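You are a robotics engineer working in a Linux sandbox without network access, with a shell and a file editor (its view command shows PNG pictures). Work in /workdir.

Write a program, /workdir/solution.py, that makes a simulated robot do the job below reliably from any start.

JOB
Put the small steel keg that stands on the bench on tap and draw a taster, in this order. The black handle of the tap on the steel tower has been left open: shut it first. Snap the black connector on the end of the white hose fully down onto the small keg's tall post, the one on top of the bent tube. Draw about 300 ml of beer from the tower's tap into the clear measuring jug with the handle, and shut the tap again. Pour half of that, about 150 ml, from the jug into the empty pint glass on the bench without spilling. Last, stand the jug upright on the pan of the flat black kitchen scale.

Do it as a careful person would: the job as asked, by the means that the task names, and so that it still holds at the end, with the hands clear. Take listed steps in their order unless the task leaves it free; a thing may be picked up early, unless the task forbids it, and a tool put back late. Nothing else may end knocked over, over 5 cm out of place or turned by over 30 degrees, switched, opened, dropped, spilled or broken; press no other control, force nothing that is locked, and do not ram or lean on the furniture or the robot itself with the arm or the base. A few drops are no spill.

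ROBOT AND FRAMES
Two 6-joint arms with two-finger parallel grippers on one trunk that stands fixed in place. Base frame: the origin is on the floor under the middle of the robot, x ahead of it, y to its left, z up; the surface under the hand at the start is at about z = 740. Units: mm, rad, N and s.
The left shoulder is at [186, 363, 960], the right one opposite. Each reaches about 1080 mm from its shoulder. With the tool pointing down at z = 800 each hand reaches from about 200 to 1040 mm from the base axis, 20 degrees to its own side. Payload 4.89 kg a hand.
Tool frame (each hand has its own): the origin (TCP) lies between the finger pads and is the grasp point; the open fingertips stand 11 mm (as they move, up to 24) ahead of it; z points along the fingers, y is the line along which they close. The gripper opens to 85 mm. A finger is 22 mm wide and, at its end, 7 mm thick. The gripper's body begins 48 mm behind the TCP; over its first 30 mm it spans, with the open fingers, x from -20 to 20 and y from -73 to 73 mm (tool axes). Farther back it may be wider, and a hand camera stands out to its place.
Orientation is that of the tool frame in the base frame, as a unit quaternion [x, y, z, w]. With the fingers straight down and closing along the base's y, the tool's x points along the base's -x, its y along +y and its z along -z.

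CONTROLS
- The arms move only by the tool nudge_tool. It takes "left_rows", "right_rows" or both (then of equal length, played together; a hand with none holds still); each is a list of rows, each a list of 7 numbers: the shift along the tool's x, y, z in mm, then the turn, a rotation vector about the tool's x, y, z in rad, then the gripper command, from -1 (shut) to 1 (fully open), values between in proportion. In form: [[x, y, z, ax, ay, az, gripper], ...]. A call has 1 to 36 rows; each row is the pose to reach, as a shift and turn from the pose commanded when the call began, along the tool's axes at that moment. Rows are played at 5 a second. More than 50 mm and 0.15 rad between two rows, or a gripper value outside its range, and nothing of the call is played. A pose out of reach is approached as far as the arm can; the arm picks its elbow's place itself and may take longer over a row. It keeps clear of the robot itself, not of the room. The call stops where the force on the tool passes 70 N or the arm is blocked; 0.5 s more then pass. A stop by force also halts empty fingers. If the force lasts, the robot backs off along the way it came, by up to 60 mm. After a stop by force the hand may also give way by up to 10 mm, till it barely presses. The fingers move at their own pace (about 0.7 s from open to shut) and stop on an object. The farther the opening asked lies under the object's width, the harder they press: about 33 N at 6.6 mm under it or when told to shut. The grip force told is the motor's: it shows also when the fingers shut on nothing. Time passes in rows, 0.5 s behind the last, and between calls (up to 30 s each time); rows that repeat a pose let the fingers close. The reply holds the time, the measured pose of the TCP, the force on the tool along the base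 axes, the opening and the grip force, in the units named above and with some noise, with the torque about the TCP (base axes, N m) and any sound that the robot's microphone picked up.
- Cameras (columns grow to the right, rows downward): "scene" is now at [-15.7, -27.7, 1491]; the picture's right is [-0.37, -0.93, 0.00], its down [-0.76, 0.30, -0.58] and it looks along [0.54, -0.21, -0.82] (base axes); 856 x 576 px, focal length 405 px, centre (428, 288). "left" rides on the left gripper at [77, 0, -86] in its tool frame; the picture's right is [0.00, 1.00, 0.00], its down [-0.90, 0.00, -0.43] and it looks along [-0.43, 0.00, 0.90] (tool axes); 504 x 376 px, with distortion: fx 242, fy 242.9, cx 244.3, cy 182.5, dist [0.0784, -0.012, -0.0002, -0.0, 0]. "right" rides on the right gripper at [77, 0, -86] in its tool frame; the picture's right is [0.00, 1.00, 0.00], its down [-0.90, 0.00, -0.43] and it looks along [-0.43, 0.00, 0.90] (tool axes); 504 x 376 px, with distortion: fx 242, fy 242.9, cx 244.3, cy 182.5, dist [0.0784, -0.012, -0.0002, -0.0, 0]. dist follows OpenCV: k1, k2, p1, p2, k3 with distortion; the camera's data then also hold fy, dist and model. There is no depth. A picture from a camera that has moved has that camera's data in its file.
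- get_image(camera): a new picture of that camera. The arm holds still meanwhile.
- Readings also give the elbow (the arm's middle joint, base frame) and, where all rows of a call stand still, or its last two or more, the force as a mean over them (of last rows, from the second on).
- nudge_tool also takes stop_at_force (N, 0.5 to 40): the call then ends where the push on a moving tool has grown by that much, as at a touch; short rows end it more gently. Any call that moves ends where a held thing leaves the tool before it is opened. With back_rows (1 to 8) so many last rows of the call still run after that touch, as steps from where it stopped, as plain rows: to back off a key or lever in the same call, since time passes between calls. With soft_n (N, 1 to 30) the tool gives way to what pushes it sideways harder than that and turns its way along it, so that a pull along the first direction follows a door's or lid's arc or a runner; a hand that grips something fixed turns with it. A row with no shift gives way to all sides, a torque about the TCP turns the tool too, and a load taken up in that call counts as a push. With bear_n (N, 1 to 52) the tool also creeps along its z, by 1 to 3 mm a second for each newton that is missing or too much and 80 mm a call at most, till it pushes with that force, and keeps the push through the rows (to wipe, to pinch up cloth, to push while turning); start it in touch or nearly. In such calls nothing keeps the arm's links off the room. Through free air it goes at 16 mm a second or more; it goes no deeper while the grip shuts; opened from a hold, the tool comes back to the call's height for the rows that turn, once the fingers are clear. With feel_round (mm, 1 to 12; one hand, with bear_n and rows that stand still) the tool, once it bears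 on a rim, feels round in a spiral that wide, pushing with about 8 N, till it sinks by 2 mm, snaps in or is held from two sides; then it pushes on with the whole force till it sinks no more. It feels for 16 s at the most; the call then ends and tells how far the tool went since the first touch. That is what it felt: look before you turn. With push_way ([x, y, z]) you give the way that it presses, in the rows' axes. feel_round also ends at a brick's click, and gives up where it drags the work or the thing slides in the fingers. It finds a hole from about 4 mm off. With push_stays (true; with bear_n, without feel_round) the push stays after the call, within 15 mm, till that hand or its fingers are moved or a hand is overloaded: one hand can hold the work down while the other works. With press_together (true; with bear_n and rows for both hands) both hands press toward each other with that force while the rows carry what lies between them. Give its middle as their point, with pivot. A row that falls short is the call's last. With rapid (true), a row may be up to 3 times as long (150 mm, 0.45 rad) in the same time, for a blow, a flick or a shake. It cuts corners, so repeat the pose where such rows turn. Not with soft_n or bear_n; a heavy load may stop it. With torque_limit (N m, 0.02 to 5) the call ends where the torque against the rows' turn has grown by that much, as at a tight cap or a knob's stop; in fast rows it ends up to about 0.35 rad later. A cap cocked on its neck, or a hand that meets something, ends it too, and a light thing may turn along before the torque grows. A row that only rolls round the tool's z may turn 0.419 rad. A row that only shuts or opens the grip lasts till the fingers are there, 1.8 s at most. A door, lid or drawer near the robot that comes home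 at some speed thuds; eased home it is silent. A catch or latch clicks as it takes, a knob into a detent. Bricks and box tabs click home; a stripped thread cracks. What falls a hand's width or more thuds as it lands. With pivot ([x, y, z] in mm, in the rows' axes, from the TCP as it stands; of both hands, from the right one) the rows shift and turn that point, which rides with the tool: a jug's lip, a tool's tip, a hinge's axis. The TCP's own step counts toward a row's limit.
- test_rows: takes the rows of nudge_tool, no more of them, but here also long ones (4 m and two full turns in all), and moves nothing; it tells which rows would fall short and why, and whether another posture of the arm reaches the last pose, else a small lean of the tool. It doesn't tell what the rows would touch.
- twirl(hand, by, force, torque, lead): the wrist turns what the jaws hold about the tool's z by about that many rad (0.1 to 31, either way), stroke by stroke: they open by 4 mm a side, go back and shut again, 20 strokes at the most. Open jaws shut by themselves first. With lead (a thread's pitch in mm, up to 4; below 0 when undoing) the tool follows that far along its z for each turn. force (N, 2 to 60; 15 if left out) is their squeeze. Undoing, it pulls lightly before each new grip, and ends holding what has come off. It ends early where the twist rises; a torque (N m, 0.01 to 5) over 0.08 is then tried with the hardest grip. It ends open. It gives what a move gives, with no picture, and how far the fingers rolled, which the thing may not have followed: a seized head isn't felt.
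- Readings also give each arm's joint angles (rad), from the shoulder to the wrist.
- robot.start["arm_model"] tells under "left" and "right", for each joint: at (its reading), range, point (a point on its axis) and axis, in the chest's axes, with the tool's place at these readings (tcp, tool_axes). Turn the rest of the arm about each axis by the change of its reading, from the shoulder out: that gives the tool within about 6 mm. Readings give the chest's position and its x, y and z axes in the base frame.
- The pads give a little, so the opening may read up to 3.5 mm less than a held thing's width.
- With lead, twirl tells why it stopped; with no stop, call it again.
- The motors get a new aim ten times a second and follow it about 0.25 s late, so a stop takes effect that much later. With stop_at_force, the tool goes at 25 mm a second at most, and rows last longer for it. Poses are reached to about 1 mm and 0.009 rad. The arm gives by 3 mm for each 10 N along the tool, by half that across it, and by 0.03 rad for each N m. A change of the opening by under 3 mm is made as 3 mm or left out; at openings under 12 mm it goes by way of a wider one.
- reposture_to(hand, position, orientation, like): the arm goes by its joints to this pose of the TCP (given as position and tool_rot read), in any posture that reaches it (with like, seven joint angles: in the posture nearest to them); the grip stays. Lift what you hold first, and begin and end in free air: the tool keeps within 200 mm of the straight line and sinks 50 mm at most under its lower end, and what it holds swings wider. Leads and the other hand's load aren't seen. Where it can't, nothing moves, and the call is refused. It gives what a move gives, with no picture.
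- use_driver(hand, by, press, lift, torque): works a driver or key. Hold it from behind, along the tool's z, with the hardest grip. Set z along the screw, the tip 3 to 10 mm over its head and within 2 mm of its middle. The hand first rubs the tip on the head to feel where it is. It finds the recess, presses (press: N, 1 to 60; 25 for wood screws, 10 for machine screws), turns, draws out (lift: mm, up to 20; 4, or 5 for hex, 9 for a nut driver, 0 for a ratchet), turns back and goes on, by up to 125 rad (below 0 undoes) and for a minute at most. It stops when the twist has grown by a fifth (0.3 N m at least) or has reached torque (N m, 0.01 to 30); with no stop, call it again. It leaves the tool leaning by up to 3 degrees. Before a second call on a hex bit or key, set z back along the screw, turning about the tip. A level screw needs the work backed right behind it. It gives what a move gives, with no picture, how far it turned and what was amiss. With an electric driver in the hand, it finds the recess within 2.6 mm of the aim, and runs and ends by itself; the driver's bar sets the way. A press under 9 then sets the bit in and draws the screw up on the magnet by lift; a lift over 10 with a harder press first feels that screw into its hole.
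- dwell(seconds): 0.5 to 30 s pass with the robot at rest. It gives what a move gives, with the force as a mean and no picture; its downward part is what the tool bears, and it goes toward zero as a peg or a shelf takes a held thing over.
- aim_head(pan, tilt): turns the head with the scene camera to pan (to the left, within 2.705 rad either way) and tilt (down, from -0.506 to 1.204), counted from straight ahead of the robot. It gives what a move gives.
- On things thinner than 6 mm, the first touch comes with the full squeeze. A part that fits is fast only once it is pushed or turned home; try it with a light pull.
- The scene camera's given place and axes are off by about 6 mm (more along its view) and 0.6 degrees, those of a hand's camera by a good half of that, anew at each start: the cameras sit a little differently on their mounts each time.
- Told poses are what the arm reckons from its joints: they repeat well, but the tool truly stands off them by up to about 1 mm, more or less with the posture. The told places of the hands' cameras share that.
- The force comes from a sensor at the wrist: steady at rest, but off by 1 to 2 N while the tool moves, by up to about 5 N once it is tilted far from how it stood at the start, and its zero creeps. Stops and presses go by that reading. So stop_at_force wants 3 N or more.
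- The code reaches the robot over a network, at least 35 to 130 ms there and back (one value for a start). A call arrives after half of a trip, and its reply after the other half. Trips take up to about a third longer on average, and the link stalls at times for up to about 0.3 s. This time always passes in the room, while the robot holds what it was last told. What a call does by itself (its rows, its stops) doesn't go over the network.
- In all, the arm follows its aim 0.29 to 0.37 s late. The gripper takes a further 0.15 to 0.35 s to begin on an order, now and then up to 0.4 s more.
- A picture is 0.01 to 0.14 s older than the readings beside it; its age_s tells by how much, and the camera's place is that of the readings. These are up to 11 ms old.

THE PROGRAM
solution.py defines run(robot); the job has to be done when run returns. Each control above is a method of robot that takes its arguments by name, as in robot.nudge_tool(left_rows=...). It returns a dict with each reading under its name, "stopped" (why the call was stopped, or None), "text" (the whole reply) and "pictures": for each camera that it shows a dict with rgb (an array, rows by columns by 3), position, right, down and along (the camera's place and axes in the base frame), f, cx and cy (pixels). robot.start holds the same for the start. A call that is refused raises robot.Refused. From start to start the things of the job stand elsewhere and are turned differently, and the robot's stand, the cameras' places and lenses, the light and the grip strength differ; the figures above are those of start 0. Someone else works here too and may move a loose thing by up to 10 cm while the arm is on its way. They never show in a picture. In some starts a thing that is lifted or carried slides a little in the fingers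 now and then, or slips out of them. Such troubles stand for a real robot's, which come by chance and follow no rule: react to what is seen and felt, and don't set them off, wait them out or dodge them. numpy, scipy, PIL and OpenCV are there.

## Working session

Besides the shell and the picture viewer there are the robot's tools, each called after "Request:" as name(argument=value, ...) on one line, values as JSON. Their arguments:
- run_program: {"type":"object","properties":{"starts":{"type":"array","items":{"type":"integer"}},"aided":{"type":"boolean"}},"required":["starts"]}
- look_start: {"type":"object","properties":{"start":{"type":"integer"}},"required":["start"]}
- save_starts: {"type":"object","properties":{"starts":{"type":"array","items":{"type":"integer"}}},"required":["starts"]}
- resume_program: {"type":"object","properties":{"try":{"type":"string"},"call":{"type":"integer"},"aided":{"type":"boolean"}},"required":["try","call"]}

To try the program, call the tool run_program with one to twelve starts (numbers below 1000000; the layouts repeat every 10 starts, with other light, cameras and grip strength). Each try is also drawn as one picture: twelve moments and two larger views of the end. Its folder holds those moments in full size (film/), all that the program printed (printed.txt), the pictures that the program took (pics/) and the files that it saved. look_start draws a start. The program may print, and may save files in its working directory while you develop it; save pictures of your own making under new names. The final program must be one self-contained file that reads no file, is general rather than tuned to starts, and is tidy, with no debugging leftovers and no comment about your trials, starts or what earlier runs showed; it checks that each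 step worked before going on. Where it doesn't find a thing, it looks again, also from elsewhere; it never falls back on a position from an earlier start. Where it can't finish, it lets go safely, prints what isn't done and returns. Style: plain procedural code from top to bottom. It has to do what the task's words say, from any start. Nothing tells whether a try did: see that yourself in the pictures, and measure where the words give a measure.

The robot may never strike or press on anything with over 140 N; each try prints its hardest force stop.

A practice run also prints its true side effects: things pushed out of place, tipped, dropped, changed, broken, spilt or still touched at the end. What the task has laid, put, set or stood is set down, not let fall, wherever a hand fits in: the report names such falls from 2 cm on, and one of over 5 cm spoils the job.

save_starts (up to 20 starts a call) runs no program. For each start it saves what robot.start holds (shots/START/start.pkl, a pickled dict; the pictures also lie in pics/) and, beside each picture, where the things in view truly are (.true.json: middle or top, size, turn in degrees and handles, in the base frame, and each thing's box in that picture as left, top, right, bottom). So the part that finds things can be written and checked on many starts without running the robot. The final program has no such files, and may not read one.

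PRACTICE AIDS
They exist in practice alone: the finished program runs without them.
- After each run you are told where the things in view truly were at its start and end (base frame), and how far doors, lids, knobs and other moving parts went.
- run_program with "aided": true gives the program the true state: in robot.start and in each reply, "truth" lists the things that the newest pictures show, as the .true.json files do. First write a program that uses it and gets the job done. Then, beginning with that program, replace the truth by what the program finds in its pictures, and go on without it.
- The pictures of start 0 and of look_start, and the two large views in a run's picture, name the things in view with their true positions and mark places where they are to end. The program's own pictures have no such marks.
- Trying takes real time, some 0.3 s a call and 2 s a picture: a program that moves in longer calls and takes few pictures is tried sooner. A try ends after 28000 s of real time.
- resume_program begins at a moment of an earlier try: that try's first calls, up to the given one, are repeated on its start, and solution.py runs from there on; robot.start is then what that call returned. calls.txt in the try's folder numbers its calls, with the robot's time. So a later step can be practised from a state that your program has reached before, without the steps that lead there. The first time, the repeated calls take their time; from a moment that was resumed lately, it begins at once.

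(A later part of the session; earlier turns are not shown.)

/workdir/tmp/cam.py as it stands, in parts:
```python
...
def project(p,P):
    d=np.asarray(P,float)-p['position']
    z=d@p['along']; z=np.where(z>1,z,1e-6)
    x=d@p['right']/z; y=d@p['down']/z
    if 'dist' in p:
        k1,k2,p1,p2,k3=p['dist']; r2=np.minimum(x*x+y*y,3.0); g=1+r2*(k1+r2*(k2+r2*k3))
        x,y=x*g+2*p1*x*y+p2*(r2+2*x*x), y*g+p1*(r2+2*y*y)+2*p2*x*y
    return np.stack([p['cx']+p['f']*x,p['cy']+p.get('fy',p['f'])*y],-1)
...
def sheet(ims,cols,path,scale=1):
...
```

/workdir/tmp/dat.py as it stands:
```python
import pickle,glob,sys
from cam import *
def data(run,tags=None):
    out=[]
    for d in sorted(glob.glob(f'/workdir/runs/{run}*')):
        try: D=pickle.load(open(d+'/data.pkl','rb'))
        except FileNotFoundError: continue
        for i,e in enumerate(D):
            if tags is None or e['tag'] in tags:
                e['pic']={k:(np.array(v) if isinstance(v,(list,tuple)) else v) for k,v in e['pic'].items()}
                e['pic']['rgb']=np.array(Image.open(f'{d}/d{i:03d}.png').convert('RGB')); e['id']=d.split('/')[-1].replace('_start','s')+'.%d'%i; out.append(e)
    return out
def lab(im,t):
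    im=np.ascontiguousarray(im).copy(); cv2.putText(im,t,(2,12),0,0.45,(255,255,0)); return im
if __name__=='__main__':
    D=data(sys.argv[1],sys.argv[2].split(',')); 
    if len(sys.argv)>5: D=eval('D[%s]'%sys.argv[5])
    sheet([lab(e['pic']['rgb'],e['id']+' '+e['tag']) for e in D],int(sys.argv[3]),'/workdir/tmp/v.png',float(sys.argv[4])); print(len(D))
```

Request:
run_program(starts=[10,21,32,44,56,67,78,89], aided=true)

```text
start 10: the program ran to its end; ended at 327 s after 181 calls; force stops 0; side effects: none; picture: runs/021_start10/film.png
truly, at the start (base frame, mm): tap handle middle [788.0, 150.0, 1074.0], turned to 32.0 degrees (shut 0.0, open 32.0); small keg beer post middle [480.0, -70.0, 1194.0], turned to 0.0 degrees (shut 0.0, open 180.0); measuring jug middle [270.0, 73.0, 812.0], turned -116.0 degrees; pint glass middle [571.0, 159.0, 815.0], turned 94.0 degrees; kitchen scale pan top [358.0, -470.0, 758.0], turned -90.0 degrees; small keg gas post middle [516.0, -31.0, 1081.0], turned to 0.0 degrees (shut 0.0, open 180.0); small keg clamp swing bolt middle [507.0, -91.0, 1057.0], turned to 0.1 degrees (shut 0.0, open 95.0); small keg clamp middle [492.0, -45.0, 1057.0], turned -98.0 degrees; small keg clamp wing nut middle [538.0, -96.0, 1057.0], turned to 4.8 degrees (shut 0.0, open 2520.0); small keg clamp jaw middle [530.0, -48.0, 1057.0], turned to -0.2 degrees (shut 0.0, open 115.0); small keg cap middle [508.0, -45.0, 983.0], turned 0.0 degrees
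truly, at the end (base frame, mm): tap handle middle [820.0, 150.0, 1083.0], turned to 0.1 degrees (shut 0.0, open 32.0); small keg beer post middle [480.0, -70.0, 1194.0], turned to 0.0 degrees (shut 0.0, open 180.0); measuring jug middle [347.0, -486.0, 830.0], turned -119.0 degrees; pint glass middle [571.0, 159.0, 815.0], turned 94.0 degrees; black beer disconnect middle [463.0, -81.0, 1213.0], turned -152.0 degrees; black beer disconnect collar middle [479.0, -71.0, 1200.0], slid to -0.0 (shut 0.0, open 4.0)
truly, parts that move: tap handle turns from 0 (shut) to 32 (open) degrees: 32 at the start, -0 to 32 on the way, 0.1 at the end; small keg beer post turns from 0 (shut) to 180 (open) degrees: 0 at the start, 0 to 0 on the way, 0 at the end; small keg gas post turns from 0 (shut) to 180 (open) degrees: 0 at the start, 0 to 0 on the way, -0 at the end; small keg clamp swing bolt turns from 0 (shut) to 95 (open) degrees: 0.1 at the start, 0.1 to 0.2 on the way, 0.2 at the end; small keg clamp wing nut turns from 0 (shut) to 2520 (open) degrees: 4.8 at the start, 4.8 to 5.2 on the way, 5.2 at the end; small keg clamp jaw turns from 0 (shut) to 115 (open) degrees: -0.2 at the start, -0.2 to -0.2 on the way, -0.2 at the end; regulator knob turns from 0 (shut) to 300 (open) degrees: 0 at the start, 0 to 0 on the way, 0 at the end; gas shut-off lever turns from 0 (shut) to 90 (open) degrees: 0 at the start, 0 to 0 on the way, 0 at the end
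tap shift [-0.   -0.12 -0.  ] 18.9
shut force [-10.1   0.6  -2.1]
touch 81.1 p [387.9, -250.3, 761.5] F [0.0, 0.9, 0.2] w 47.1 row 10 (right hand):  change 
grip 84.3 p [387.7, -250.2, 764.6] F [-0.2, 0.6, 0.5] w 26.7  
plug in hand [-3.64  0.21 11.63] 26.7
feel 104.2 p [486.2, -78.7, 1201.5] F [0.3, -1.5, -2.3] w 25.7 row 10 (right hand): it sank and bears again, or  ['heard: snap']
depth 23.041331578158335
seated [ 479.  -71. 1200.]
here 48 77 onward 40 40
[132: 3 0 -1 t1 w49.3] tray heading 140.0
[136: 2 0 -2 t1 w49.3] [139: 2 0 -1 t1 w49.3] [142: 3 -1 -2 t1 w49.3] [144: 2 -0 -2 t1 w49.3] set 147.6 p [701.6, 215.5, 870.8] F [-0.4, 0.8, 2.0] w 49.3 row 7 (left hand):  changed  
tap shift [0. 0. 0.] 18.9
flow time 9.0
here 19 -6 onward 31 43
[215: 2 -1 -2 t2 w48.7] [217: 2 -1 -3 t2 w48.7] pour heading 330 room 31
[221: 2 -1 -3 t2 w48.7] [224: 3 -0 -2 t1 w48.7] [227: 3 -1 -3 t1 w48.7] [230: 3 -1 -3 t50 w48.7] [234: 3 -0 -4 t0 w48.7] [241: 3 -1 -3 t0 w48.7] set 245.5 p [232.0, 30.8, 854.0] F [-0.7, 0.9, -5.2] w 48.7 row 6 (left hand):  changed  
rested [275. 100. 740.] -122
here 43 43 onward 40 40
[280: 2 0 -2 t2 w48.7] [284: 3 0 -2 t2 w48.7] [287: 3 -0 -3 t2 w48.7] [290: 2 0 -3 t2 w48.7] [293: 3 1 -2 t2 w48.7] [296: 2 0 -3 t1 w48.7] [299: 2 -0 -2 t1 w48.7] set 303.5 p [315.9, -539.8, 871.8] F [-0.4, 0.4, -6.0] w 48.7 row 6 (right hand):  changed

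start 21: the program ran to its end; ended at 374 s after 218 calls; force stops 0; side effects: none; picture: runs/021_start21/film.png
truly, at the start (base frame, mm): tap handle middle [788.0, 150.0, 1074.0], turned to 32.0 degrees (shut 0.0, open 32.0); small keg beer post middle [480.0, -70.0, 1194.0], turned to 0.0 degrees (shut 0.0, open 180.0); measuring jug middle [295.0, 171.0, 812.0], turned -3.0 degrees; pint glass middle [437.0, 501.0, 815.0], turned 180.0 degrees; kitchen scale pan top [358.0, -470.0, 758.0], turned -90.0 degrees; small keg gas post middle [516.0, -32.0, 1081.0], turned to 0.0 degrees (shut 0.0, open 180.0); small keg clamp middle [492.0, -45.0, 1057.0], turned -98.0 degrees; small keg clamp swing bolt middle [507.0, -91.0, 1057.0], turned to 0.1 degrees (shut 0.0, open 95.0); small keg clamp wing nut middle [538.0, -96.0, 1057.0], turned to 4.8 degrees (shut 0.0, open 2520.0); small keg clamp jaw middle [530.0, -48.0, 1057.0], turned to -0.2 degrees (shut 0.0, open 115.0); small keg cap middle [508.0, -45.0, 983.0], turned 0.0 degrees
truly, at the end (base frame, mm): tap handle middle [820.0, 150.0, 1083.0], turned to 0.0 degrees (shut 0.0, open 32.0); small keg beer post middle [480.0, -70.0, 1194.0], turned to 0.0 degrees (shut 0.0, open 180.0); measuring jug middle [349.0, -485.0, 830.0], turned -120.0 degrees; pint glass middle [437.0, 501.0, 815.0], turned 180.0 degrees; kitchen scale pan top [358.0, -470.0, 758.0], turned -90.0 degrees; black beer disconnect middle [462.0, -80.0, 1213.0], turned -154.0 degrees; black beer disconnect collar middle [479.0, -71.0, 1200.0], slid to -0.0 (shut 0.0, open 4.0)
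truly, parts that move: tap handle turns from 0 (shut) to 32 (open) degrees: 32 at the start, -0 to 32 on the way, 0 at the end; small keg beer post turns from 0 (shut) to 180 (open) degrees: 0 at the start, 0 to 0 on the way, 0 at the end; small keg gas post turns from 0 (shut) to 180 (open) degrees: 0 at the start, 0 to 0 on the way, 0 at the end; small keg clamp swing bolt turns from 0 (shut) to 95 (open) degrees: 0.1 at the start, 0.1 to 0.2 on the way, 0.2 at the end; small keg clamp wing nut turns from 0 (shut) to 2520 (open) degrees: 4.8 at the start, 4.8 to 5.3 on the way, 5.3 at the end; small keg clamp jaw turns from 0 (shut) to 115 (open) degrees: -0.2 at the start, -0.2 to -0.2 on the way, -0.2 at the end; regulator knob turns from 0 (shut) to 300 (open) degrees: 0 at the start, 0 to 0 on the way, 0 at the end; gas shut-off lever turns from 0 (shut) to 90 (open) degrees: 0 at the start, 0 to 0 on the way, 0 at the end
tap shift [0.   0.22 0.  ] 18.9
shut force [-11.1   2.8  -0.9]
touch 80.0 p [387.8, -250.9, 761.5] F [0.1, 0.2, 0.2] w 47.2 row 11 (right hand):  change 
grip 83.2 p [387.8, -250.9, 764.5] F [-0.3, 0.3, 0.2] w 26.8  
plug in hand [-2.65 -0.47 11.01] 26.8
feel 108.2 p [489.1, -74.6, 1182.9] F [-1.1, -4.0, 3.1] w 25.2  ['heard: snap']
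depth 41.23547869356861
seated [ 479.  -71. 1200.]
here 66 36 onward 40 40
[141: 2 0 -1 t1 w49.7] tray heading 160.0
[145: 2 -1 0 t1 w49.7] [148: 1 -1 -1 t2 w49.7] [151: 2 0 -1 t2 w49.7] [153: 2 -0 -1 t3 w49.7] set 156.5 p [684.2, 185.6, 870.9] F [0.6, 0.0, 1.6] w 49.1 row 7 (left hand):  changed  
tap shift [-0.   -0.49 -0.  ] 18.9
flow time 8.900000000000006
here 21 21 onward 55 55
[223: 3 -0 -2 t2 w48.8] [225: 3 0 -3 t2 w48.8] pour heading 190 room 56
[228: 3 -0 -3 t1 w48.8] [231: 3 0 -3 t0 w48.8] [234: 3 -0 -3 t49 w48.8] 
52 [-5.7  -5.41 -5.4 ]
54 [-5.6  -5.52 -5.52 -5.52]
56 [-6.1  -5.82 -5.72 -5.65]
58 [-5.   -5.05 -4.96 -4.87]
60 [-5.1  -4.96 -4.83 -4.76]
62 [-4.4  -4.37 -4.23 -4.19]
64 [-4.   -4.   -3.89 -3.84]
[-4.2  -3.8  -3.74 -3.75 -3.77 -3.71 -3.7  -3.73 -3.77]
[271: 3 -1 -3 t63 w48.8] [275: 3 -1 -3 t0 w48.8] [288: 2 0 -3 t1 w48.8] set 292.7 p [243.5, 1.1, 854.0] F [0.1, 0.1, -2.0] w 48.8 row 8 (left hand):  changed  
rested [275.  75. 740.] -113
here 44 44 onward 40 40
[327: 2 -1 -2 t1 w49.1] [331: 2 -0 -2 t1 w49.1] [334: 2 -0 -2 t2 w49.1] [337: 3 0 -3 t2 w49.1] [340: 2 1 -3 t2 w49.1] [343: 3 0 -2 t1 w49.1] [346: 3 0 -2 t1 w49.1] set 350.6 p [317.0, -540.0, 871.6] F [-0.3, 0.4, -2.6] w 49.1 row 6 (right hand):  changed

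start 32: the program ran to its end; ended at 253 s after 144 calls; force stops 0; side effects: none; picture: runs/021_start32/film.png
truly, at the start (base frame, mm): tap handle middle [788.0, 150.0, 1074.0], turned to 32.0 degrees (shut 0.0, open 32.0); small keg beer post middle [480.0, -70.0, 1194.0], turned to 0.0 degrees (shut 0.0, open 180.0); measuring jug middle [391.0, 264.0, 812.0], turned 172.0 degrees; pint glass middle [623.0, 167.0, 815.0], turned -92.0 degrees; kitchen scale pan top [358.0, -470.0, 758.0], turned -90.0 degrees; small keg gas post middle [516.0, -32.0, 1081.0], turned to 0.0 degrees (shut 0.0, open 180.0); small keg clamp middle [492.0, -45.0, 1057.0], turned -98.0 degrees; small keg clamp swing bolt middle [507.0, -91.0, 1057.0], turned to 0.1 degrees (shut 0.0, open 95.0); small keg clamp wing nut middle [538.0, -96.0, 1057.0], turned to 4.8 degrees (shut 0.0, open 2520.0); small keg clamp jaw middle [530.0, -48.0, 1057.0], turned to -0.2 degrees (shut 0.0, open 115.0); small keg cap middle [508.0, -45.0, 983.0], turned 0.0 degrees
truly, at the end (base frame, mm): tap handle middle [820.0, 150.0, 1083.0], turned to 0.0 degrees (shut 0.0, open 32.0); small keg beer post middle [480.0, -70.0, 1194.0], turned to 0.0 degrees (shut 0.0, open 180.0); measuring jug middle [268.0, 119.0, 812.0], turned 111.0 degrees; pint glass middle [623.0, 167.0, 815.0], turned -92.0 degrees; kitchen scale pan top [358.0, -470.0, 758.0], turned -90.0 degrees; small keg clamp middle [492.0, -45.0, 1057.0], turned -98.0 degrees; small keg middle [509.0, -45.0, 898.0], turned 0.0 degrees; small keg cap middle [508.0, -45.0, 983.0], turned 0.0 degrees; small keg gas post middle [516.0, -32.0, 1081.0], turned to 0.0 degrees (shut 0.0, open 180.0); small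 keg clamp jaw middle [530.0, -48.0, 1057.0], turned to -0.2 degrees (shut 0.0, open 115.0); small keg clamp wing nut middle [538.0, -96.0, 1057.0], turned to 5.2 degrees (shut 0.0, open 2520.0); black beer disconnect collar middle [479.0, -71.0, 1200.0], slid to -0.0 (shut 0.0, open 4.0)
truly, parts that move: tap handle turns from 0 (shut) to 32 (open) degrees: 32 at the start, -0 to 32 on the way, 0 at the end; small keg beer post turns from 0 (shut) to 180 (open) degrees: 0 at the start, 0 to 0 on the way, 0 at the end; small keg gas post turns from 0 (shut) to 180 (open) degrees: 0 at the start, 0 to 0 on the way, 0 at the end; small keg clamp swing bolt turns from 0 (shut) to 95 (open) degrees: 0.1 at the start, 0.1 to 0.2 on the way, 0.2 at the end; small keg clamp wing nut turns from 0 (shut) to 2520 (open) degrees: 4.8 at the start, 4.8 to 5.2 on the way, 5.2 at the end; small keg clamp jaw turns from 0 (shut) to 115 (open) degrees: -0.2 at the start, -0.2 to -0.2 on the way, -0.2 at the end; regulator knob turns from 0 (shut) to 300 (open) degrees: 0 at the start, 0 to 0 on the way, 0 at the end; gas shut-off lever turns from 0 (shut) to 90 (open) degrees: 0 at the start, 0 to 0 on the way, 0 at the end
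tap shift [-0.   -0.51 -0.  ] 18.8
shut force [-10.6   2.2   1.2]
touch 79.2 p [387.3, -250.8, 761.7] F [-0.1, 0.1, 0.8] w 47.2 row 9 (right hand):  changed 
grip 82.4 p [387.5, -250.4, 764.6] F [-0.1, 0.0, -0.4] w 26.8  
plug in hand [-4.21 -0.16 11.74] 26.8
feel 102.9 p [486.3, -78.1, 1198.7] F [-2.2, -3.8, -3.0] w 25.2 row 10 (right hand): it sank and bears again, or  ['heard: snap']
depth 26.41770624614215
seated [ 479.  -71. 1200.]
here 71 71 onward 40 40
[130: 4 0 -1 t1 w49.2] tray heading 130.0
[134: 3 0 -1 t1 w49.2] [136: 2 1 -1 t1 w49.2] [138: 3 0 -1 t1 w49.2] set 141.7 p [713.6, 228.0, 870.4] F [-0.5, -0.3, 1.5] w 49.2 row 7 (left hand):  changed  
tap shift [0.   0.09 0.  ] 18.8
flow time 8.900000000000006
here 20 -11 onward 26 36
[208: 2 -0 -1 t2 w48.8] [210: 3 -0 -2 t2 w48.8] pour heading 110 room 30
[213: 2 0 -2 t0 w48.8] [216: 3 -0 -2 t0 w48.8] [219: 3 0 -2 t49 w48.8] [222: 2 1 -1 t0 w48.8] [226: 3 0 -2 t0 w48.8] set 230.8 p [247.7, 177.3, 853.1] F [-0.4, 0.1, -5.2] w 48.8 row 8 (left hand):  changed  
rested [275. 100. 740.] 110
here 20 20 onward 40 40
FAILED there is no way to the jug
 253.1 p [330.2, 429.5, 1329.3] F [-0.5, 0.0, 0.3] w 72.4  ['right hand out of reach, approached as far as the arm can: row 6 (row 6: the arm would meet the other arm; short by 8.0 mm and 0.0 rad)']
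 253.1 p [234.7, 195.5, 939.6] F [0.3, -0.1, 0.2] w 74.0  ['right hand out of reach, approached as far as the arm can: row 6 (row 6: the arm would meet the other arm; short by 8.0 mm and 0.0 rad)']

start 44: the program ran to its end; ended at 342 s after 190 calls; force stops 0; side effects: none; picture: runs/021_start44/film.png
truly, at the start (base frame, mm): tap handle middle [788.0, 200.0, 1074.0], turned to 32.0 degrees (shut 0.0, open 32.0); small keg beer post middle [480.0, -20.0, 1194.0], turned to 0.0 degrees (shut 0.0, open 180.0); measuring jug middle [319.0, 505.0, 812.0], turned -82.0 degrees; pint glass middle [468.0, 266.0, 815.0], turned 82.0 degrees; kitchen scale pan top [358.0, -420.0, 758.0], turned -90.0 degrees; small keg clamp swing bolt middle [507.0, -41.0, 1057.0], turned to 0.1 degrees (shut 0.0, open 95.0); small keg gas post middle [516.0, 18.0, 1081.0], turned to 0.0 degrees (shut 0.0, open 180.0); small keg clamp middle [492.0, 5.0, 1057.0], turned -98.0 degrees; small keg clamp wing nut middle [538.0, -46.0, 1057.0], turned to 4.8 degrees (shut 0.0, open 2520.0); small keg clamp jaw middle [530.0, 2.0, 1057.0], turned to -0.2 degrees (shut 0.0, open 115.0); small keg cap middle [508.0, 5.0, 983.0], turned 0.0 degrees
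truly, at the end (base frame, mm): tap handle middle [820.0, 200.0, 1083.0], turned to 0.0 degrees (shut 0.0, open 32.0); small keg beer post middle [480.0, -20.0, 1194.0], turned to 0.0 degrees (shut 0.0, open 180.0); measuring jug middle [340.0, -412.0, 830.0], turned 152.0 degrees; pint glass middle [468.0, 266.0, 815.0], turned 82.0 degrees; black beer disconnect middle [463.0, -31.0, 1213.0], turned -152.0 degrees
truly, parts that move: tap handle turns from 0 (shut) to 32 (open) degrees: 32 at the start, -0 to 32 on the way, 0 at the end; small keg beer post turns from 0 (shut) to 180 (open) degrees: 0 at the start, 0 to 0 on the way, 0 at the end; small keg clamp swing bolt turns from 0 (shut) to 95 (open) degrees: 0.1 at the start, 0.1 to 0.2 on the way, 0.2 at the end; small keg gas post turns from 0 (shut) to 180 (open) degrees: 0 at the start, 0 to 0 on the way, 0 at the end; small keg clamp wing nut turns from 0 (shut) to 2520 (open) degrees: 4.8 at the start, 4.8 to 5.3 on the way, 5.3 at the end; small keg clamp jaw turns from 0 (shut) to 115 (open) degrees: -0.2 at the start, -0.2 to -0.2 on the way, -0.2 at the end; regulator knob turns from 0 (shut) to 300 (open) degrees: 0 at the start, 0 to 0 on the way, 0 at the end; gas shut-off lever turns from 0 (shut) to 90 (open) degrees: 0 at the start, 0 to 0 on the way, 0 at the end
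tap shift [-0.   -0.01 -0.  ] 18.9
shut force [-10.3   3.8   0.8]
touch 79.7 p [387.6, -200.4, 761.6] F [0.2, 0.3, 1.2] w 47.1 row 11 (right hand):  change 
grip 82.7 p [387.4, -200.3, 764.7] F [-0.1, -0.3, 0.4] w 26.7  
plug in hand [-4.46 -0.08 11.05] 26.7
feel 105.9 p [487.4, -26.1, 1192.7] F [-3.1, -2.7, -6.2] w 25.2 row 10 (right hand): it sank and bears again, or  ['heard: snap']
depth 33.008990405795494
seated [ 479.  -71. 1200.]
here 39 39 onward 40 40
[134: 3 -0 -3 t2 w48.9] tray heading 160.0
[138: 2 -0 -2 t1 w48.9] [140: 3 0 -3 t1 w48.9] [143: 3 1 -4 t1 w48.9] [145: 3 1 -4 t1 w48.9] set 148.4 p [683.9, 233.2, 872.5] F [0.4, 0.0, -0.2] w 48.9 row 8 (left hand):  changed  
tap shift [0.   0.33 0.  ] 18.9
flow time 8.900000000000006
here 21 21 onward 49 69
[213: 2 0 -3 t2 w48.9] [216: 1 -1 -25 t1 w47.7] [222: 3 -4 -29 t4 w47.1] set 226.1 p [670.3, 240.4, 882.6] F [-0.3, 0.2, -5.0] w 47.1 row 6 (left hand):  changed  
rested [600. 200. 740.] 30
here 32 16 onward 65 69
[257: 3 -0 -4 t2 w48.9] pour heading 20 room 50
[260: 3 0 -3 t0 w48.9] [263: 3 -1 -4 t49 w48.9] [267: 3 0 -4 t0 w48.9] [274: 3 1 -4 t1 w48.9] set 278.2 p [203.3, 136.5, 855.3] F [0.0, -0.1, -4.4] w 48.9 row 7 (left hand):  changed  
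rested [275. 100. 740.] 152
here 32 -inf onward 40 40
[309: 3 -0 -1 t2 w48.9] [313: 3 -1 -2 t1 w48.9] [316: 3 -1 -1 t1 w48.9] [319: 2 -1 -2 t1 w48.9] [322: 4 0 -6 t1 w48.9] set 326.6 p [286.8, -379.8, 873.8] F [0.5, -0.2, -4.5] w 48.9 row 9 (right hand):  changed

start 56: the program ran to its end; ended at 322 s after 183 calls; force stops 0; side effects: none; picture: runs/021_start56/film.png
truly, at the start (base frame, mm): tap handle middle [788.0, 150.0, 1074.0], turned to 32.0 degrees (shut 0.0, open 32.0); small keg beer post middle [480.0, -70.0, 1194.0], turned to 0.0 degrees (shut 0.0, open 180.0); measuring jug middle [271.0, 222.0, 812.0], turned -61.0 degrees; pint glass middle [619.0, 170.0, 815.0], turned -136.0 degrees; kitchen scale pan top [358.0, -470.0, 758.0], turned -90.0 degrees; small keg gas post middle [516.0, -32.0, 1081.0], turned to 0.0 degrees (shut 0.0, open 180.0); small keg clamp middle [492.0, -45.0, 1057.0], turned -98.0 degrees; small keg clamp swing bolt middle [507.0, -91.0, 1057.0], turned to 0.1 degrees (shut 0.0, open 95.0); small keg clamp wing nut middle [538.0, -96.0, 1057.0], turned to 4.8 degrees (shut 0.0, open 2520.0); small keg clamp jaw middle [530.0, -48.0, 1057.0], turned to -0.2 degrees (shut 0.0, open 115.0); small keg cap middle [508.0, -45.0, 983.0], turned 0.0 degrees
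truly, at the end (base frame, mm): tap handle middle [820.0, 150.0, 1083.0], turned to 0.0 degrees (shut 0.0, open 32.0); small keg beer post middle [480.0, -70.0, 1194.0], turned to 0.0 degrees (shut 0.0, open 180.0); measuring jug middle [267.0, 119.0, 812.0], turned 113.0 degrees; pint glass middle [619.0, 170.0, 815.0], turned -136.0 degrees; kitchen scale pan top [358.0, -470.0, 758.0], turned -90.0 degrees; small keg clamp middle [492.0, -45.0, 1057.0], turned -98.0 degrees; small keg middle [509.0, -45.0, 898.0], turned 0.0 degrees; small keg cap middle [508.0, -45.0, 983.0], turned 0.0 degrees; small keg gas post middle [516.0, -32.0, 1081.0], turned to 0.0 degrees (shut 0.0, open 180.0); small keg clamp jaw middle [530.0, -48.0, 1057.0], turned to -0.2 degrees (shut 0.0, open 115.0); small keg clamp wing nut middle [538.0, -96.0, 1057.0], turned to 5.2 degrees (shut 0.0, open 2520.0); black beer disconnect collar middle [479.0, -71.0, 1200.0], slid to -0.0 (shut 0.0, open 4.0)
truly, parts that move: tap handle turns from 0 (shut) to 32 (open) degrees: 32 at the start, -0 to 32 on the way, 0 at the end; small keg beer post turns from 0 (shut) to 180 (open) degrees: 0 at the start, 0 to 0 on the way, 0 at the end; small keg gas post turns from 0 (shut) to 180 (open) degrees: 0 at the start, 0 to 0 on the way, 0 at the end; small keg clamp swing bolt turns from 0 (shut) to 95 (open) degrees: 0.1 at the start, 0.1 to 0.2 on the way, 0.2 at the end; small keg clamp wing nut turns from 0 (shut) to 2520 (open) degrees: 4.8 at the start, 4.8 to 5.2 on the way, 5.2 at the end; small keg clamp jaw turns from 0 (shut) to 115 (open) degrees: -0.2 at the start, -0.2 to -0.2 on the way, -0.2 at the end; regulator knob turns from 0 (shut) to 300 (open) degrees: 0 at the start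, 0 to 0 on the way, 0 at the end; gas shut-off lever turns from 0 (shut) to 90 (open) degrees: 0 at the start, 0 to 0 on the way, 0 at the end
tap shift [0.   0.03 0.  ] 18.7
shut force [-11.6  -0.7  -1.9]
touch 84.9 p [388.2, -250.8, 761.5] F [0.7, 0.0, 0.9] w 47.2 row 10 (right hand):  change 
grip 88.4 p [388.2, -250.8, 764.5] F [0.7, 0.0, 0.2] w 26.8  
plug in hand [-2.97  0.51 10.17] 26.8
feel 110.0 p [485.8, -79.9, 1202.6] F [0.4, -2.9, -1.7] w 26.8 row 10 (right hand): it sank and bears again, or  ['heard: snap']
depth 21.02235119092833
seated [ 479.  -71. 1200.]
here 76 76 onward 40 40
[147: 2 -0 -1 t1 w49.1] tray heading 130.0
[153: 2 -0 -1 t1 w49.1] [156: 2 -0 -1 t1 w49.1] [158: 2 0 -1 t1 w49.1] [161: 3 -0 -1 t1 w49.1] [164: 2 0 -1 t1 w49.1] set 167.5 p [714.5, 229.1, 870.6] F [0.1, -0.7, 0.8] w 49.1 row 8 (left hand):  changed  
tap shift [-0.   -0.12 -0.  ] 18.7
flow time 8.900000000000006
here 20 -13 onward 24 39
[238: 3 1 -1 t2 w48.8] [240: 3 -0 -2 t1 w48.8] pour heading 110 room 29
[244: 3 0 -3 t0 w48.8] [247: 3 -0 -2 t0 w48.8] [250: 3 0 -2 t49 w48.8] 
52 [-7.5  -7.35 -7.38]
54 [-6.9  -6.76 -6.74 -6.77]
56 [-7.8  -7.6  -7.52 -7.45]
58 [-7.3  -7.08 -7.03 -6.96]
60 [-6.3  -6.14 -6.05 -5.98]
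62 [-6.6  -6.31 -6.2  -6.13]
[-6.   -6.11 -6.07 -6.03 -5.95 -5.88 -5.85 -5.88 -5.88]
[286: 3 -0 -2 t62 w48.8] [290: 2 0 -2 t0 w48.8] [294: 4 1 -7 t1 w48.4] set 298.9 p [247.4, 177.4, 857.4] F [0.2, -0.1, -2.0] w 48.4 row 8 (left hand):  changed  
rested [275. 100. 740.] 110
here 19 19 onward 40 40
FAILED there is no way to the jug
 321.6 p [334.1, 423.5, 1332.5] F [0.9, 0.3, -0.7] w 72.0  ['right hand out of reach, approached as far as the arm can: row 3 (row 3: the arm would meet the other arm; short by 6.0 mm and 0.087 rad)']
 321.6 p [231.1, 195.2, 936.7] F [0.7, -0.2, 0.4] w 74.3  ['right hand out of reach, approached as far as the arm can: row 3 (row 3: the arm would meet the other arm; short by 6.0 mm and 0.087 rad)']

start 67: the program ran to its end; ended at 331 s after 207 calls; force stops 0; side effects: none; picture: runs/021_start67/film.png
truly, at the start (base frame, mm): tap handle middle [838.0, 150.0, 1074.0], turned to 32.0 degrees (shut 0.0, open 32.0); small keg beer post middle [530.0, -70.0, 1194.0], turned to 0.0 degrees (shut 0.0, open 180.0); measuring jug middle [302.0, 342.0, 812.0], turned 78.0 degrees; pint glass middle [522.0, 216.0, 815.0], turned 162.0 degrees; kitchen scale pan top [408.0, -470.0, 758.0], turned -90.0 degrees; small keg gas post middle [566.0, -32.0, 1081.0], turned to 0.0 degrees (shut 0.0, open 180.0); small keg clamp swing bolt middle [557.0, -91.0, 1057.0], turned to 0.1 degrees (shut 0.0, open 95.0); small keg clamp middle [542.0, -45.0, 1057.0], turned -98.0 degrees; small keg clamp wing nut middle [588.0, -96.0, 1057.0], turned to 4.8 degrees (shut 0.0, open 2520.0); small keg clamp jaw middle [580.0, -48.0, 1057.0], turned to -0.2 degrees (shut 0.0, open 115.0); small keg cap middle [558.0, -45.0, 983.0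], turned 0.0 degrees
truly, at the end (base frame, mm): tap handle middle [870.0, 150.0, 1083.0], turned to 0.0 degrees (shut 0.0, open 32.0); small keg beer post middle [530.0, -70.0, 1194.0], turned to 0.0 degrees (shut 0.0, open 180.0); measuring jug middle [391.0, -461.0, 830.0], turned 150.0 degrees; pint glass middle [522.0, 216.0, 815.0], turned 162.0 degrees; kitchen scale pan top [408.0, -470.0, 758.0], turned -90.0 degrees; black beer disconnect middle [512.0, -80.0, 1213.0], turned -158.0 degrees; black beer disconnect collar middle [529.0, -71.0, 1200.0], slid to -0.0 (shut 0.0, open 4.0)
truly, parts that move: tap handle turns from 0 (shut) to 32 (open) degrees: 32 at the start, -0 to 32 on the way, 0 at the end; small keg beer post turns from 0 (shut) to 180 (open) degrees: 0 at the start, 0 to 0 on the way, 0 at the end; small keg gas post turns from 0 (shut) to 180 (open) degrees: 0 at the start, 0 to 0 on the way, 0 at the end; small keg clamp swing bolt turns from 0 (shut) to 95 (open) degrees: 0.1 at the start, 0.1 to 0.2 on the way, 0.2 at the end; small keg clamp wing nut turns from 0 (shut) to 2520 (open) degrees: 4.8 at the start, 4.8 to 5.3 on the way, 5.3 at the end; small keg clamp jaw turns from 0 (shut) to 115 (open) degrees: -0.2 at the start, -0.2 to -0.2 on the way, -0.2 at the end; regulator knob turns from 0 (shut) to 300 (open) degrees: 0 at the start, 0 to 0 on the way, 0 at the end; gas shut-off lever turns from 0 (shut) to 90 (open) degrees: 0 at the start, 0 to 0 on the way, 0 at the end
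tap shift [0.   0.09 0.  ] 18.8
shut force [-7.3 -0.8  1.4]
touch 79.5 p [437.0, -251.0, 761.4] F [0.5, 0.0, 0.2] w 47.2 row 10 (right hand):  change 
grip 82.7 p [437.1, -251.0, 764.5] F [0.4, 0.3, -0.5] w 26.8  
plug in hand [-3.48  0.06 10.44] 26.4
feel 105.8 p [537.2, -76.5, 1189.8] F [-2.4, -1.2, 2.0] w 25.6  ['heard: snap']
depth 34.69678737961167
seated [ 479.  -71. 1200.]
here 30 30 onward 40 40
[135: 2 -1 -1 t1 w49.2] tray heading 160.0
[138: 2 -0 -1 t1 w49.2] [141: 3 0 -0 t1 w49.2] [143: 2 0 -1 t1 w49.2] set 146.7 p [732.8, 184.5, 869.6] F [0.3, 0.2, 1.4] w 49.2 row 8 (left hand):  changed  
tap shift [-0.   -0.37 -0.  ] 18.8
flow time 9.0
here 21 21 onward 48 71
[212: 3 0 -2 t2 w48.8] [214: 3 -1 -3 t2 w48.8] pour heading 150 room 50
[216: 3 0 -2 t2 w48.8] [218: 3 0 -3 t0 w48.8] [222: 3 0 -2 t49 w48.8] 
52 [-4.5  -4.47 -4.46]
54 [-4.5  -4.29 -4.3  -4.28]
56 [-3.8  -4.31 -4.21 -4.16]
58 [-3.5  -3.47 -3.38 -3.34]
60 [-3.6  -3.57 -3.45 -3.38]
62 [-3.1  -3.13 -2.99 -2.87]
64 [-3.   -2.91 -2.74 -2.69]
66 [-3.   -2.93 -2.85 -2.78]
[-2.8  -2.73 -2.69 -2.68 -2.67 -2.64 -2.66 -2.62 -2.63]
[262: 3 -0 -3 t66 w48.8] [266: 2 0 -3 t0 w48.8] [270: 3 0 -3 t0 w48.8] set 274.0 p [254.8, 141.2, 854.0] F [-0.1, 0.6, -1.8] w 48.8 row 8 (left hand):  changed  
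rested [325. 100. 740.] 150
here 52 -inf onward 40 40
[304: 2 -0 -3 t2 w48.8] [308: 3 0 -3 t1 w48.8] [311: 3 -0 -2 t0 w48.8] set 315.3 p [337.3, -429.7, 871.9] F [0.9, -0.1, -2.8] w 48.8 row 6 (right hand):  changed

start 78: the program ran to its end; ended at 295 s after 165 calls; force stops 0; side effects: none; picture: runs/021_start78/film.png
truly, at the start (base frame, mm): tap handle middle [838.0, 150.0, 1074.0], turned to 32.0 degrees (shut 0.0, open 32.0); small keg beer post middle [530.0, -70.0, 1194.0], turned to 0.0 degrees (shut 0.0, open 180.0); measuring jug middle [400.0, 184.0, 812.0], turned -90.0 degrees; pint glass middle [680.0, 378.0, 815.0], turned -13.0 degrees; kitchen scale pan top [408.0, -470.0, 758.0], turned -90.0 degrees; small keg gas post middle [566.0, -31.0, 1081.0], turned to 0.0 degrees (shut 0.0, open 180.0); small keg clamp middle [542.0, -45.0, 1057.0], turned -98.0 degrees; small keg clamp swing bolt middle [557.0, -91.0, 1057.0], turned to 0.1 degrees (shut 0.0, open 95.0); small keg clamp wing nut middle [588.0, -96.0, 1057.0], turned to 4.8 degrees (shut 0.0, open 2520.0); small keg clamp jaw middle [580.0, -48.0, 1057.0], turned to -0.2 degrees (shut 0.0, open 115.0); small keg cap middle [558.0, -45.0, 983.0], turned 0.0 degrees
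truly, at the end (base frame, mm): tap handle middle [870.0, 150.0, 1083.0], turned to 0.0 degrees (shut 0.0, open 32.0); small keg beer post middle [530.0, -70.0, 1194.0], turned to 0.0 degrees (shut 0.0, open 180.0); measuring jug middle [404.0, -451.0, 830.0], turned 106.0 degrees; pint glass middle [680.0, 378.0, 815.0], turned -13.0 degrees; black beer disconnect middle [513.0, -81.0, 1213.0], turned -153.0 degrees; black beer disconnect collar middle [529.0, -71.0, 1200.0], slid to -0.0 (shut 0.0, open 4.0)
truly, parts that move: tap handle turns from 0 (shut) to 32 (open) degrees: 32 at the start, -0 to 32 on the way, 0 at the end; small keg beer post turns from 0 (shut) to 180 (open) degrees: 0 at the start, 0 to 0 on the way, 0 at the end; small keg gas post turns from 0 (shut) to 180 (open) degrees: 0 at the start, 0 to 0 on the way, 0 at the end; small keg clamp swing bolt turns from 0 (shut) to 95 (open) degrees: 0.1 at the start, 0.1 to 0.2 on the way, 0.2 at the end; small keg clamp wing nut turns from 0 (shut) to 2520 (open) degrees: 4.8 at the start, 4.8 to 5.3 on the way, 5.3 at the end; small keg clamp jaw turns from 0 (shut) to 115 (open) degrees: -0.2 at the start, -0.2 to -0.2 on the way, -0.2 at the end; regulator knob turns from 0 (shut) to 300 (open) degrees: 0 at the start, 0 to 0 on the way, 0 at the end; gas shut-off lever turns from 0 (shut) to 90 (open) degrees: 0 at the start, 0 to 0 on the way, 0 at the end
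tap shift [0.   0.21 0.  ] 18.8
shut force [-8.   2.  -1.5]
touch 81.7 p [436.8, -250.0, 761.7] F [-0.1, 0.7, 0.6] w 47.2 row 11 (right hand):  change 
grip 85.0 p [437.0, -250.2, 764.8] F [0.0, 0.1, 0.5] w 26.8  
plug in hand [-4.43 -0.2  10.7 ] 26.8
feel 108.5 p [534.5, -73.2, 1191.3] F [-2.7, -5.1, 1.7] w 25.2 row 10 (right hand): it sank and bears again, or  ['heard: snap']
depth 34.1522035903749
seated [ 479.  -71. 1200.]
here 13 28 onward 40 40
[138: 1 0 1 t1 w50.0] tray heading 170.0
[140: 1 0 1 t3 w50.0] [143: 0 -0 1 t4 w50.0] [145: 0 -1 1 t4 w50.0] set 148.5 p [728.5, 167.6, 869.5] F [0.8, -0.1, 1.3] w 50.0 row 7 (left hand):  changed  
tap shift [0.   0.13 0.  ] 18.8
flow time 8.900000000000006
here 20 20 onward 44 62
[215: 2 -1 -2 t2 w48.8] [217: 3 1 -2 t1 w48.8] pour heading 100 room 46
[220: 3 -1 -2 t1 w48.8] [222: 2 0 -3 t1 w48.8] [225: 3 -1 -3 t49 w48.8] [229: 3 -1 -3 t0 w48.8] [233: 2 0 -3 t0 w48.8] set 237.6 p [311.1, 181.3, 854.0] F [0.1, -0.1, -4.9] w 48.8 row 7 (left hand):  changed  
rested [325. 100. 740.] 100
here 39 39 onward 40 40
[267: 2 -0 -3 t2 w48.8] [270: 3 -0 -2 t1 w48.8] [274: 3 0 -2 t0 w48.8] set 277.9 p [388.0, -391.1, 871.7] F [-0.3, 0.4, -4.8] w 48.8 row 6 (right hand):  changed

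start 89: the program ran to its end; ended at 319 s after 180 calls; force stops 0; side effects: none; picture: runs/021_start89/film.png
truly, at the start (base frame, mm): tap handle middle [788.0, 150.0, 1074.0], turned to 32.0 degrees (shut 0.0, open 32.0); small keg beer post middle [480.0, -70.0, 1194.0], turned to 0.0 degrees (shut 0.0, open 180.0); measuring jug middle [301.0, 327.0, 812.0], turned 11.0 degrees; pint glass middle [440.0, 464.0, 815.0], turned -6.0 degrees; kitchen scale pan top [358.0, -470.0, 758.0], turned -90.0 degrees; small keg gas post middle [516.0, -31.0, 1081.0], turned to 0.0 degrees (shut 0.0, open 180.0); small keg clamp middle [492.0, -45.0, 1057.0], turned -98.0 degrees; small keg clamp swing bolt middle [507.0, -91.0, 1057.0], turned to 0.1 degrees (shut 0.0, open 95.0); small keg clamp wing nut middle [538.0, -96.0, 1057.0], turned to 4.8 degrees (shut 0.0, open 2520.0); small keg clamp jaw middle [530.0, -48.0, 1057.0], turned to -0.2 degrees (shut 0.0, open 115.0); small keg cap middle [508.0, -45.0, 983.0], turned 0.0 degrees
truly, at the end (base frame, mm): tap handle middle [820.0, 150.0, 1083.0], turned to 0.0 degrees (shut 0.0, open 32.0); small keg beer post middle [480.0, -70.0, 1194.0], turned to 0.0 degrees (shut 0.0, open 180.0); measuring jug middle [350.0, -486.0, 830.0], turned -120.0 degrees; pint glass middle [440.0, 464.0, 815.0], turned -6.0 degrees; kitchen scale pan top [358.0, -470.0, 758.0], turned -90.0 degrees; black beer disconnect middle [464.0, -83.0, 1213.0], turned -139.0 degrees; black beer disconnect collar middle [479.0, -71.0, 1200.0], slid to -0.0 (shut 0.0, open 4.0)
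truly, parts that move: tap handle turns from 0 (shut) to 32 (open) degrees: 32 at the start, -0 to 32 on the way, 0 at the end; small keg beer post turns from 0 (shut) to 180 (open) degrees: 0 at the start, 0 to 0 on the way, 0 at the end; small keg gas post turns from 0 (shut) to 180 (open) degrees: 0 at the start, 0 to 0 on the way, 0 at the end; small keg clamp swing bolt turns from 0 (shut) to 95 (open) degrees: 0.1 at the start, 0.1 to 0.2 on the way, 0.2 at the end; small keg clamp wing nut turns from 0 (shut) to 2520 (open) degrees: 4.8 at the start, 4.8 to 4.9 on the way, 4.9 at the end; small keg clamp jaw turns from 0 (shut) to 115 (open) degrees: -0.2 at the start, -0.2 to -0.2 on the way, -0.2 at the end; regulator knob turns from 0 (shut) to 300 (open) degrees: 0 at the start, 0 to 0 on the way, 0 at the end; gas shut-off lever turns from 0 (shut) to 90 (open) degrees: 0 at the start, 0 to 0 on the way, 0 at the end
tap shift [-0.  -0.3 -0. ] 18.8
shut force [-10.8   2.2   0. ]
touch 81.2 p [387.1, -250.2, 761.3] F [0.2, 0.0, 0.9] w 47.2 row 10 (right hand):  change 
grip 84.5 p [387.0, -250.0, 764.6] F [-0.1, -0.5, -0.4] w 26.8  
plug in hand [-3.53 -0.33 11.77] 26.8
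feel 102.9 p [486.1, -80.2, 1203.7] F [0.2, 3.0, 0.7] w 26.8 row 10 (right hand): it sank and bears again, or  ['heard: snap']
depth 20.545774224066843
seated [ 479.  -71. 1200.]
here 45 45 onward 40 40
[139: 3 -0 -2 t1 w49.2] tray heading 160.0
[142: 2 -0 -1 t1 w49.2] [146: 2 -0 -1 t1 w49.2] [148: 2 -0 -1 t1 w49.2] set 151.3 p [683.6, 185.7, 871.2] F [0.2, 0.1, 0.2] w 49.2 row 7 (left hand):  changed  
here 22 22 onward 63 63
[188: 2 -0 -1 t1 w49.2] [190: 2 -0 -2 t1 w49.2] pour heading 150 room 54
[193: 3 -1 -1 t1 w49.2] [195: 2 -1 -2 t1 w49.2] [198: 2 -0 -2 t49 w49.2] [202: 3 -1 -1 t1 w49.2] [214: 3 -4 -8 t3 w47.6] set 218.3 p [236.4, 27.7, 861.0] F [0.4, 0.3, -1.5] w 47.6 row 8 (left hand):  changed  
rested [275. 100. 740.] 242
here 45 45 onward 40 40
[254: 2 -1 -21 t2 w48.4] [255: 3 -1 -22 t0 w48.4] set 259.8 p [230.8, -43.0, 872.8] F [-0.2, 0.1, 0.8] w 48.4 row 7 (right hand):  changed 
rested [275.  25. 740.] -123
here 48 75 onward 40 40
[282: 3 -0 -3 t2 w48.8] [286: 3 -0 -3 t2 w48.8] [289: 3 -0 -3 t2 w48.8] [292: 3 -0 -3 t1 w48.8] [295: 4 -0 -7 t1 w48.8] [298: 3 -0 -7 t1 w48.8] set 302.4 p [319.6, -540.3, 875.5] F [0.3, 0.3, -0.2] w 48.8 row 8 (right hand):  changed
```

```bash
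cd /workdir/tmp; python3 - <<'EOF'
from dat import *
D=data('021',['display'])
ims=[]
for e in D:
    im=e['pic']['rgb']; uv=project(e['pic'],e['found']['pan']-[105,0,0]).astype(int)
    c=im[max(0,uv[1]-45):uv[1]+45,max(0,uv[0]-90):uv[0]+90][::-1,::-1]; ims.append(lab(c,e['id']))
sheet(ims,3,'v.png',1.5)
EOF
```

```text
(no output)
```

View /workdir/tmp/v.png

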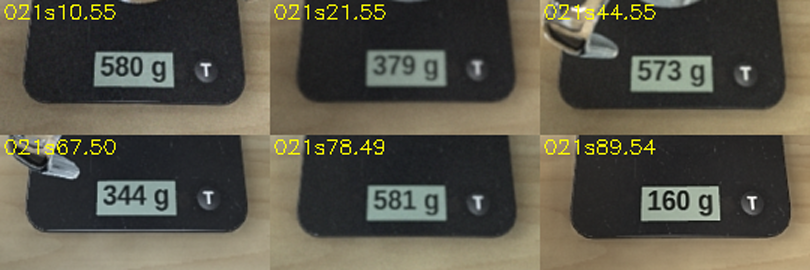

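```bash
cd /workdir/tmp; python3 - <<'EOF'
from dat import *
D=[e for e in data('02',['overview']) if e['id'].endswith('.0')]
sheet([lab(e['pic']['rgb'],e['id']) for e in D[:6]],2,'v.png',1)
for e in D: print(e['id'],e['pic']['f'],e['pic']['position'])
EOF
```

```text
020s3.0 407.0 [ -10.3   -7.7 1491.6]
020s5.0 326.8 [ -10.3   -7.5 1491.5]
021s10.0 369.8 [ -10.3   -7.6 1491.6]
021s21.0 324.5 [ -10.1   -7.4 1491.8]
021s32.0 339.4 [ -10.2   -7.6 1491.7]
021s44.0 353.8 [ -10.3   -7.5 1491.6]
021s56.0 321.0 [ -10.4   -7.5 1491.4]
021s67.0 348.8 [ -10.3   -7.6 1491.6]
021s78.0 330.4 [ -10.4   -7.6 1491.5]
021s89.0 366.9 [ -10.3   -7.6 1491.6]
```

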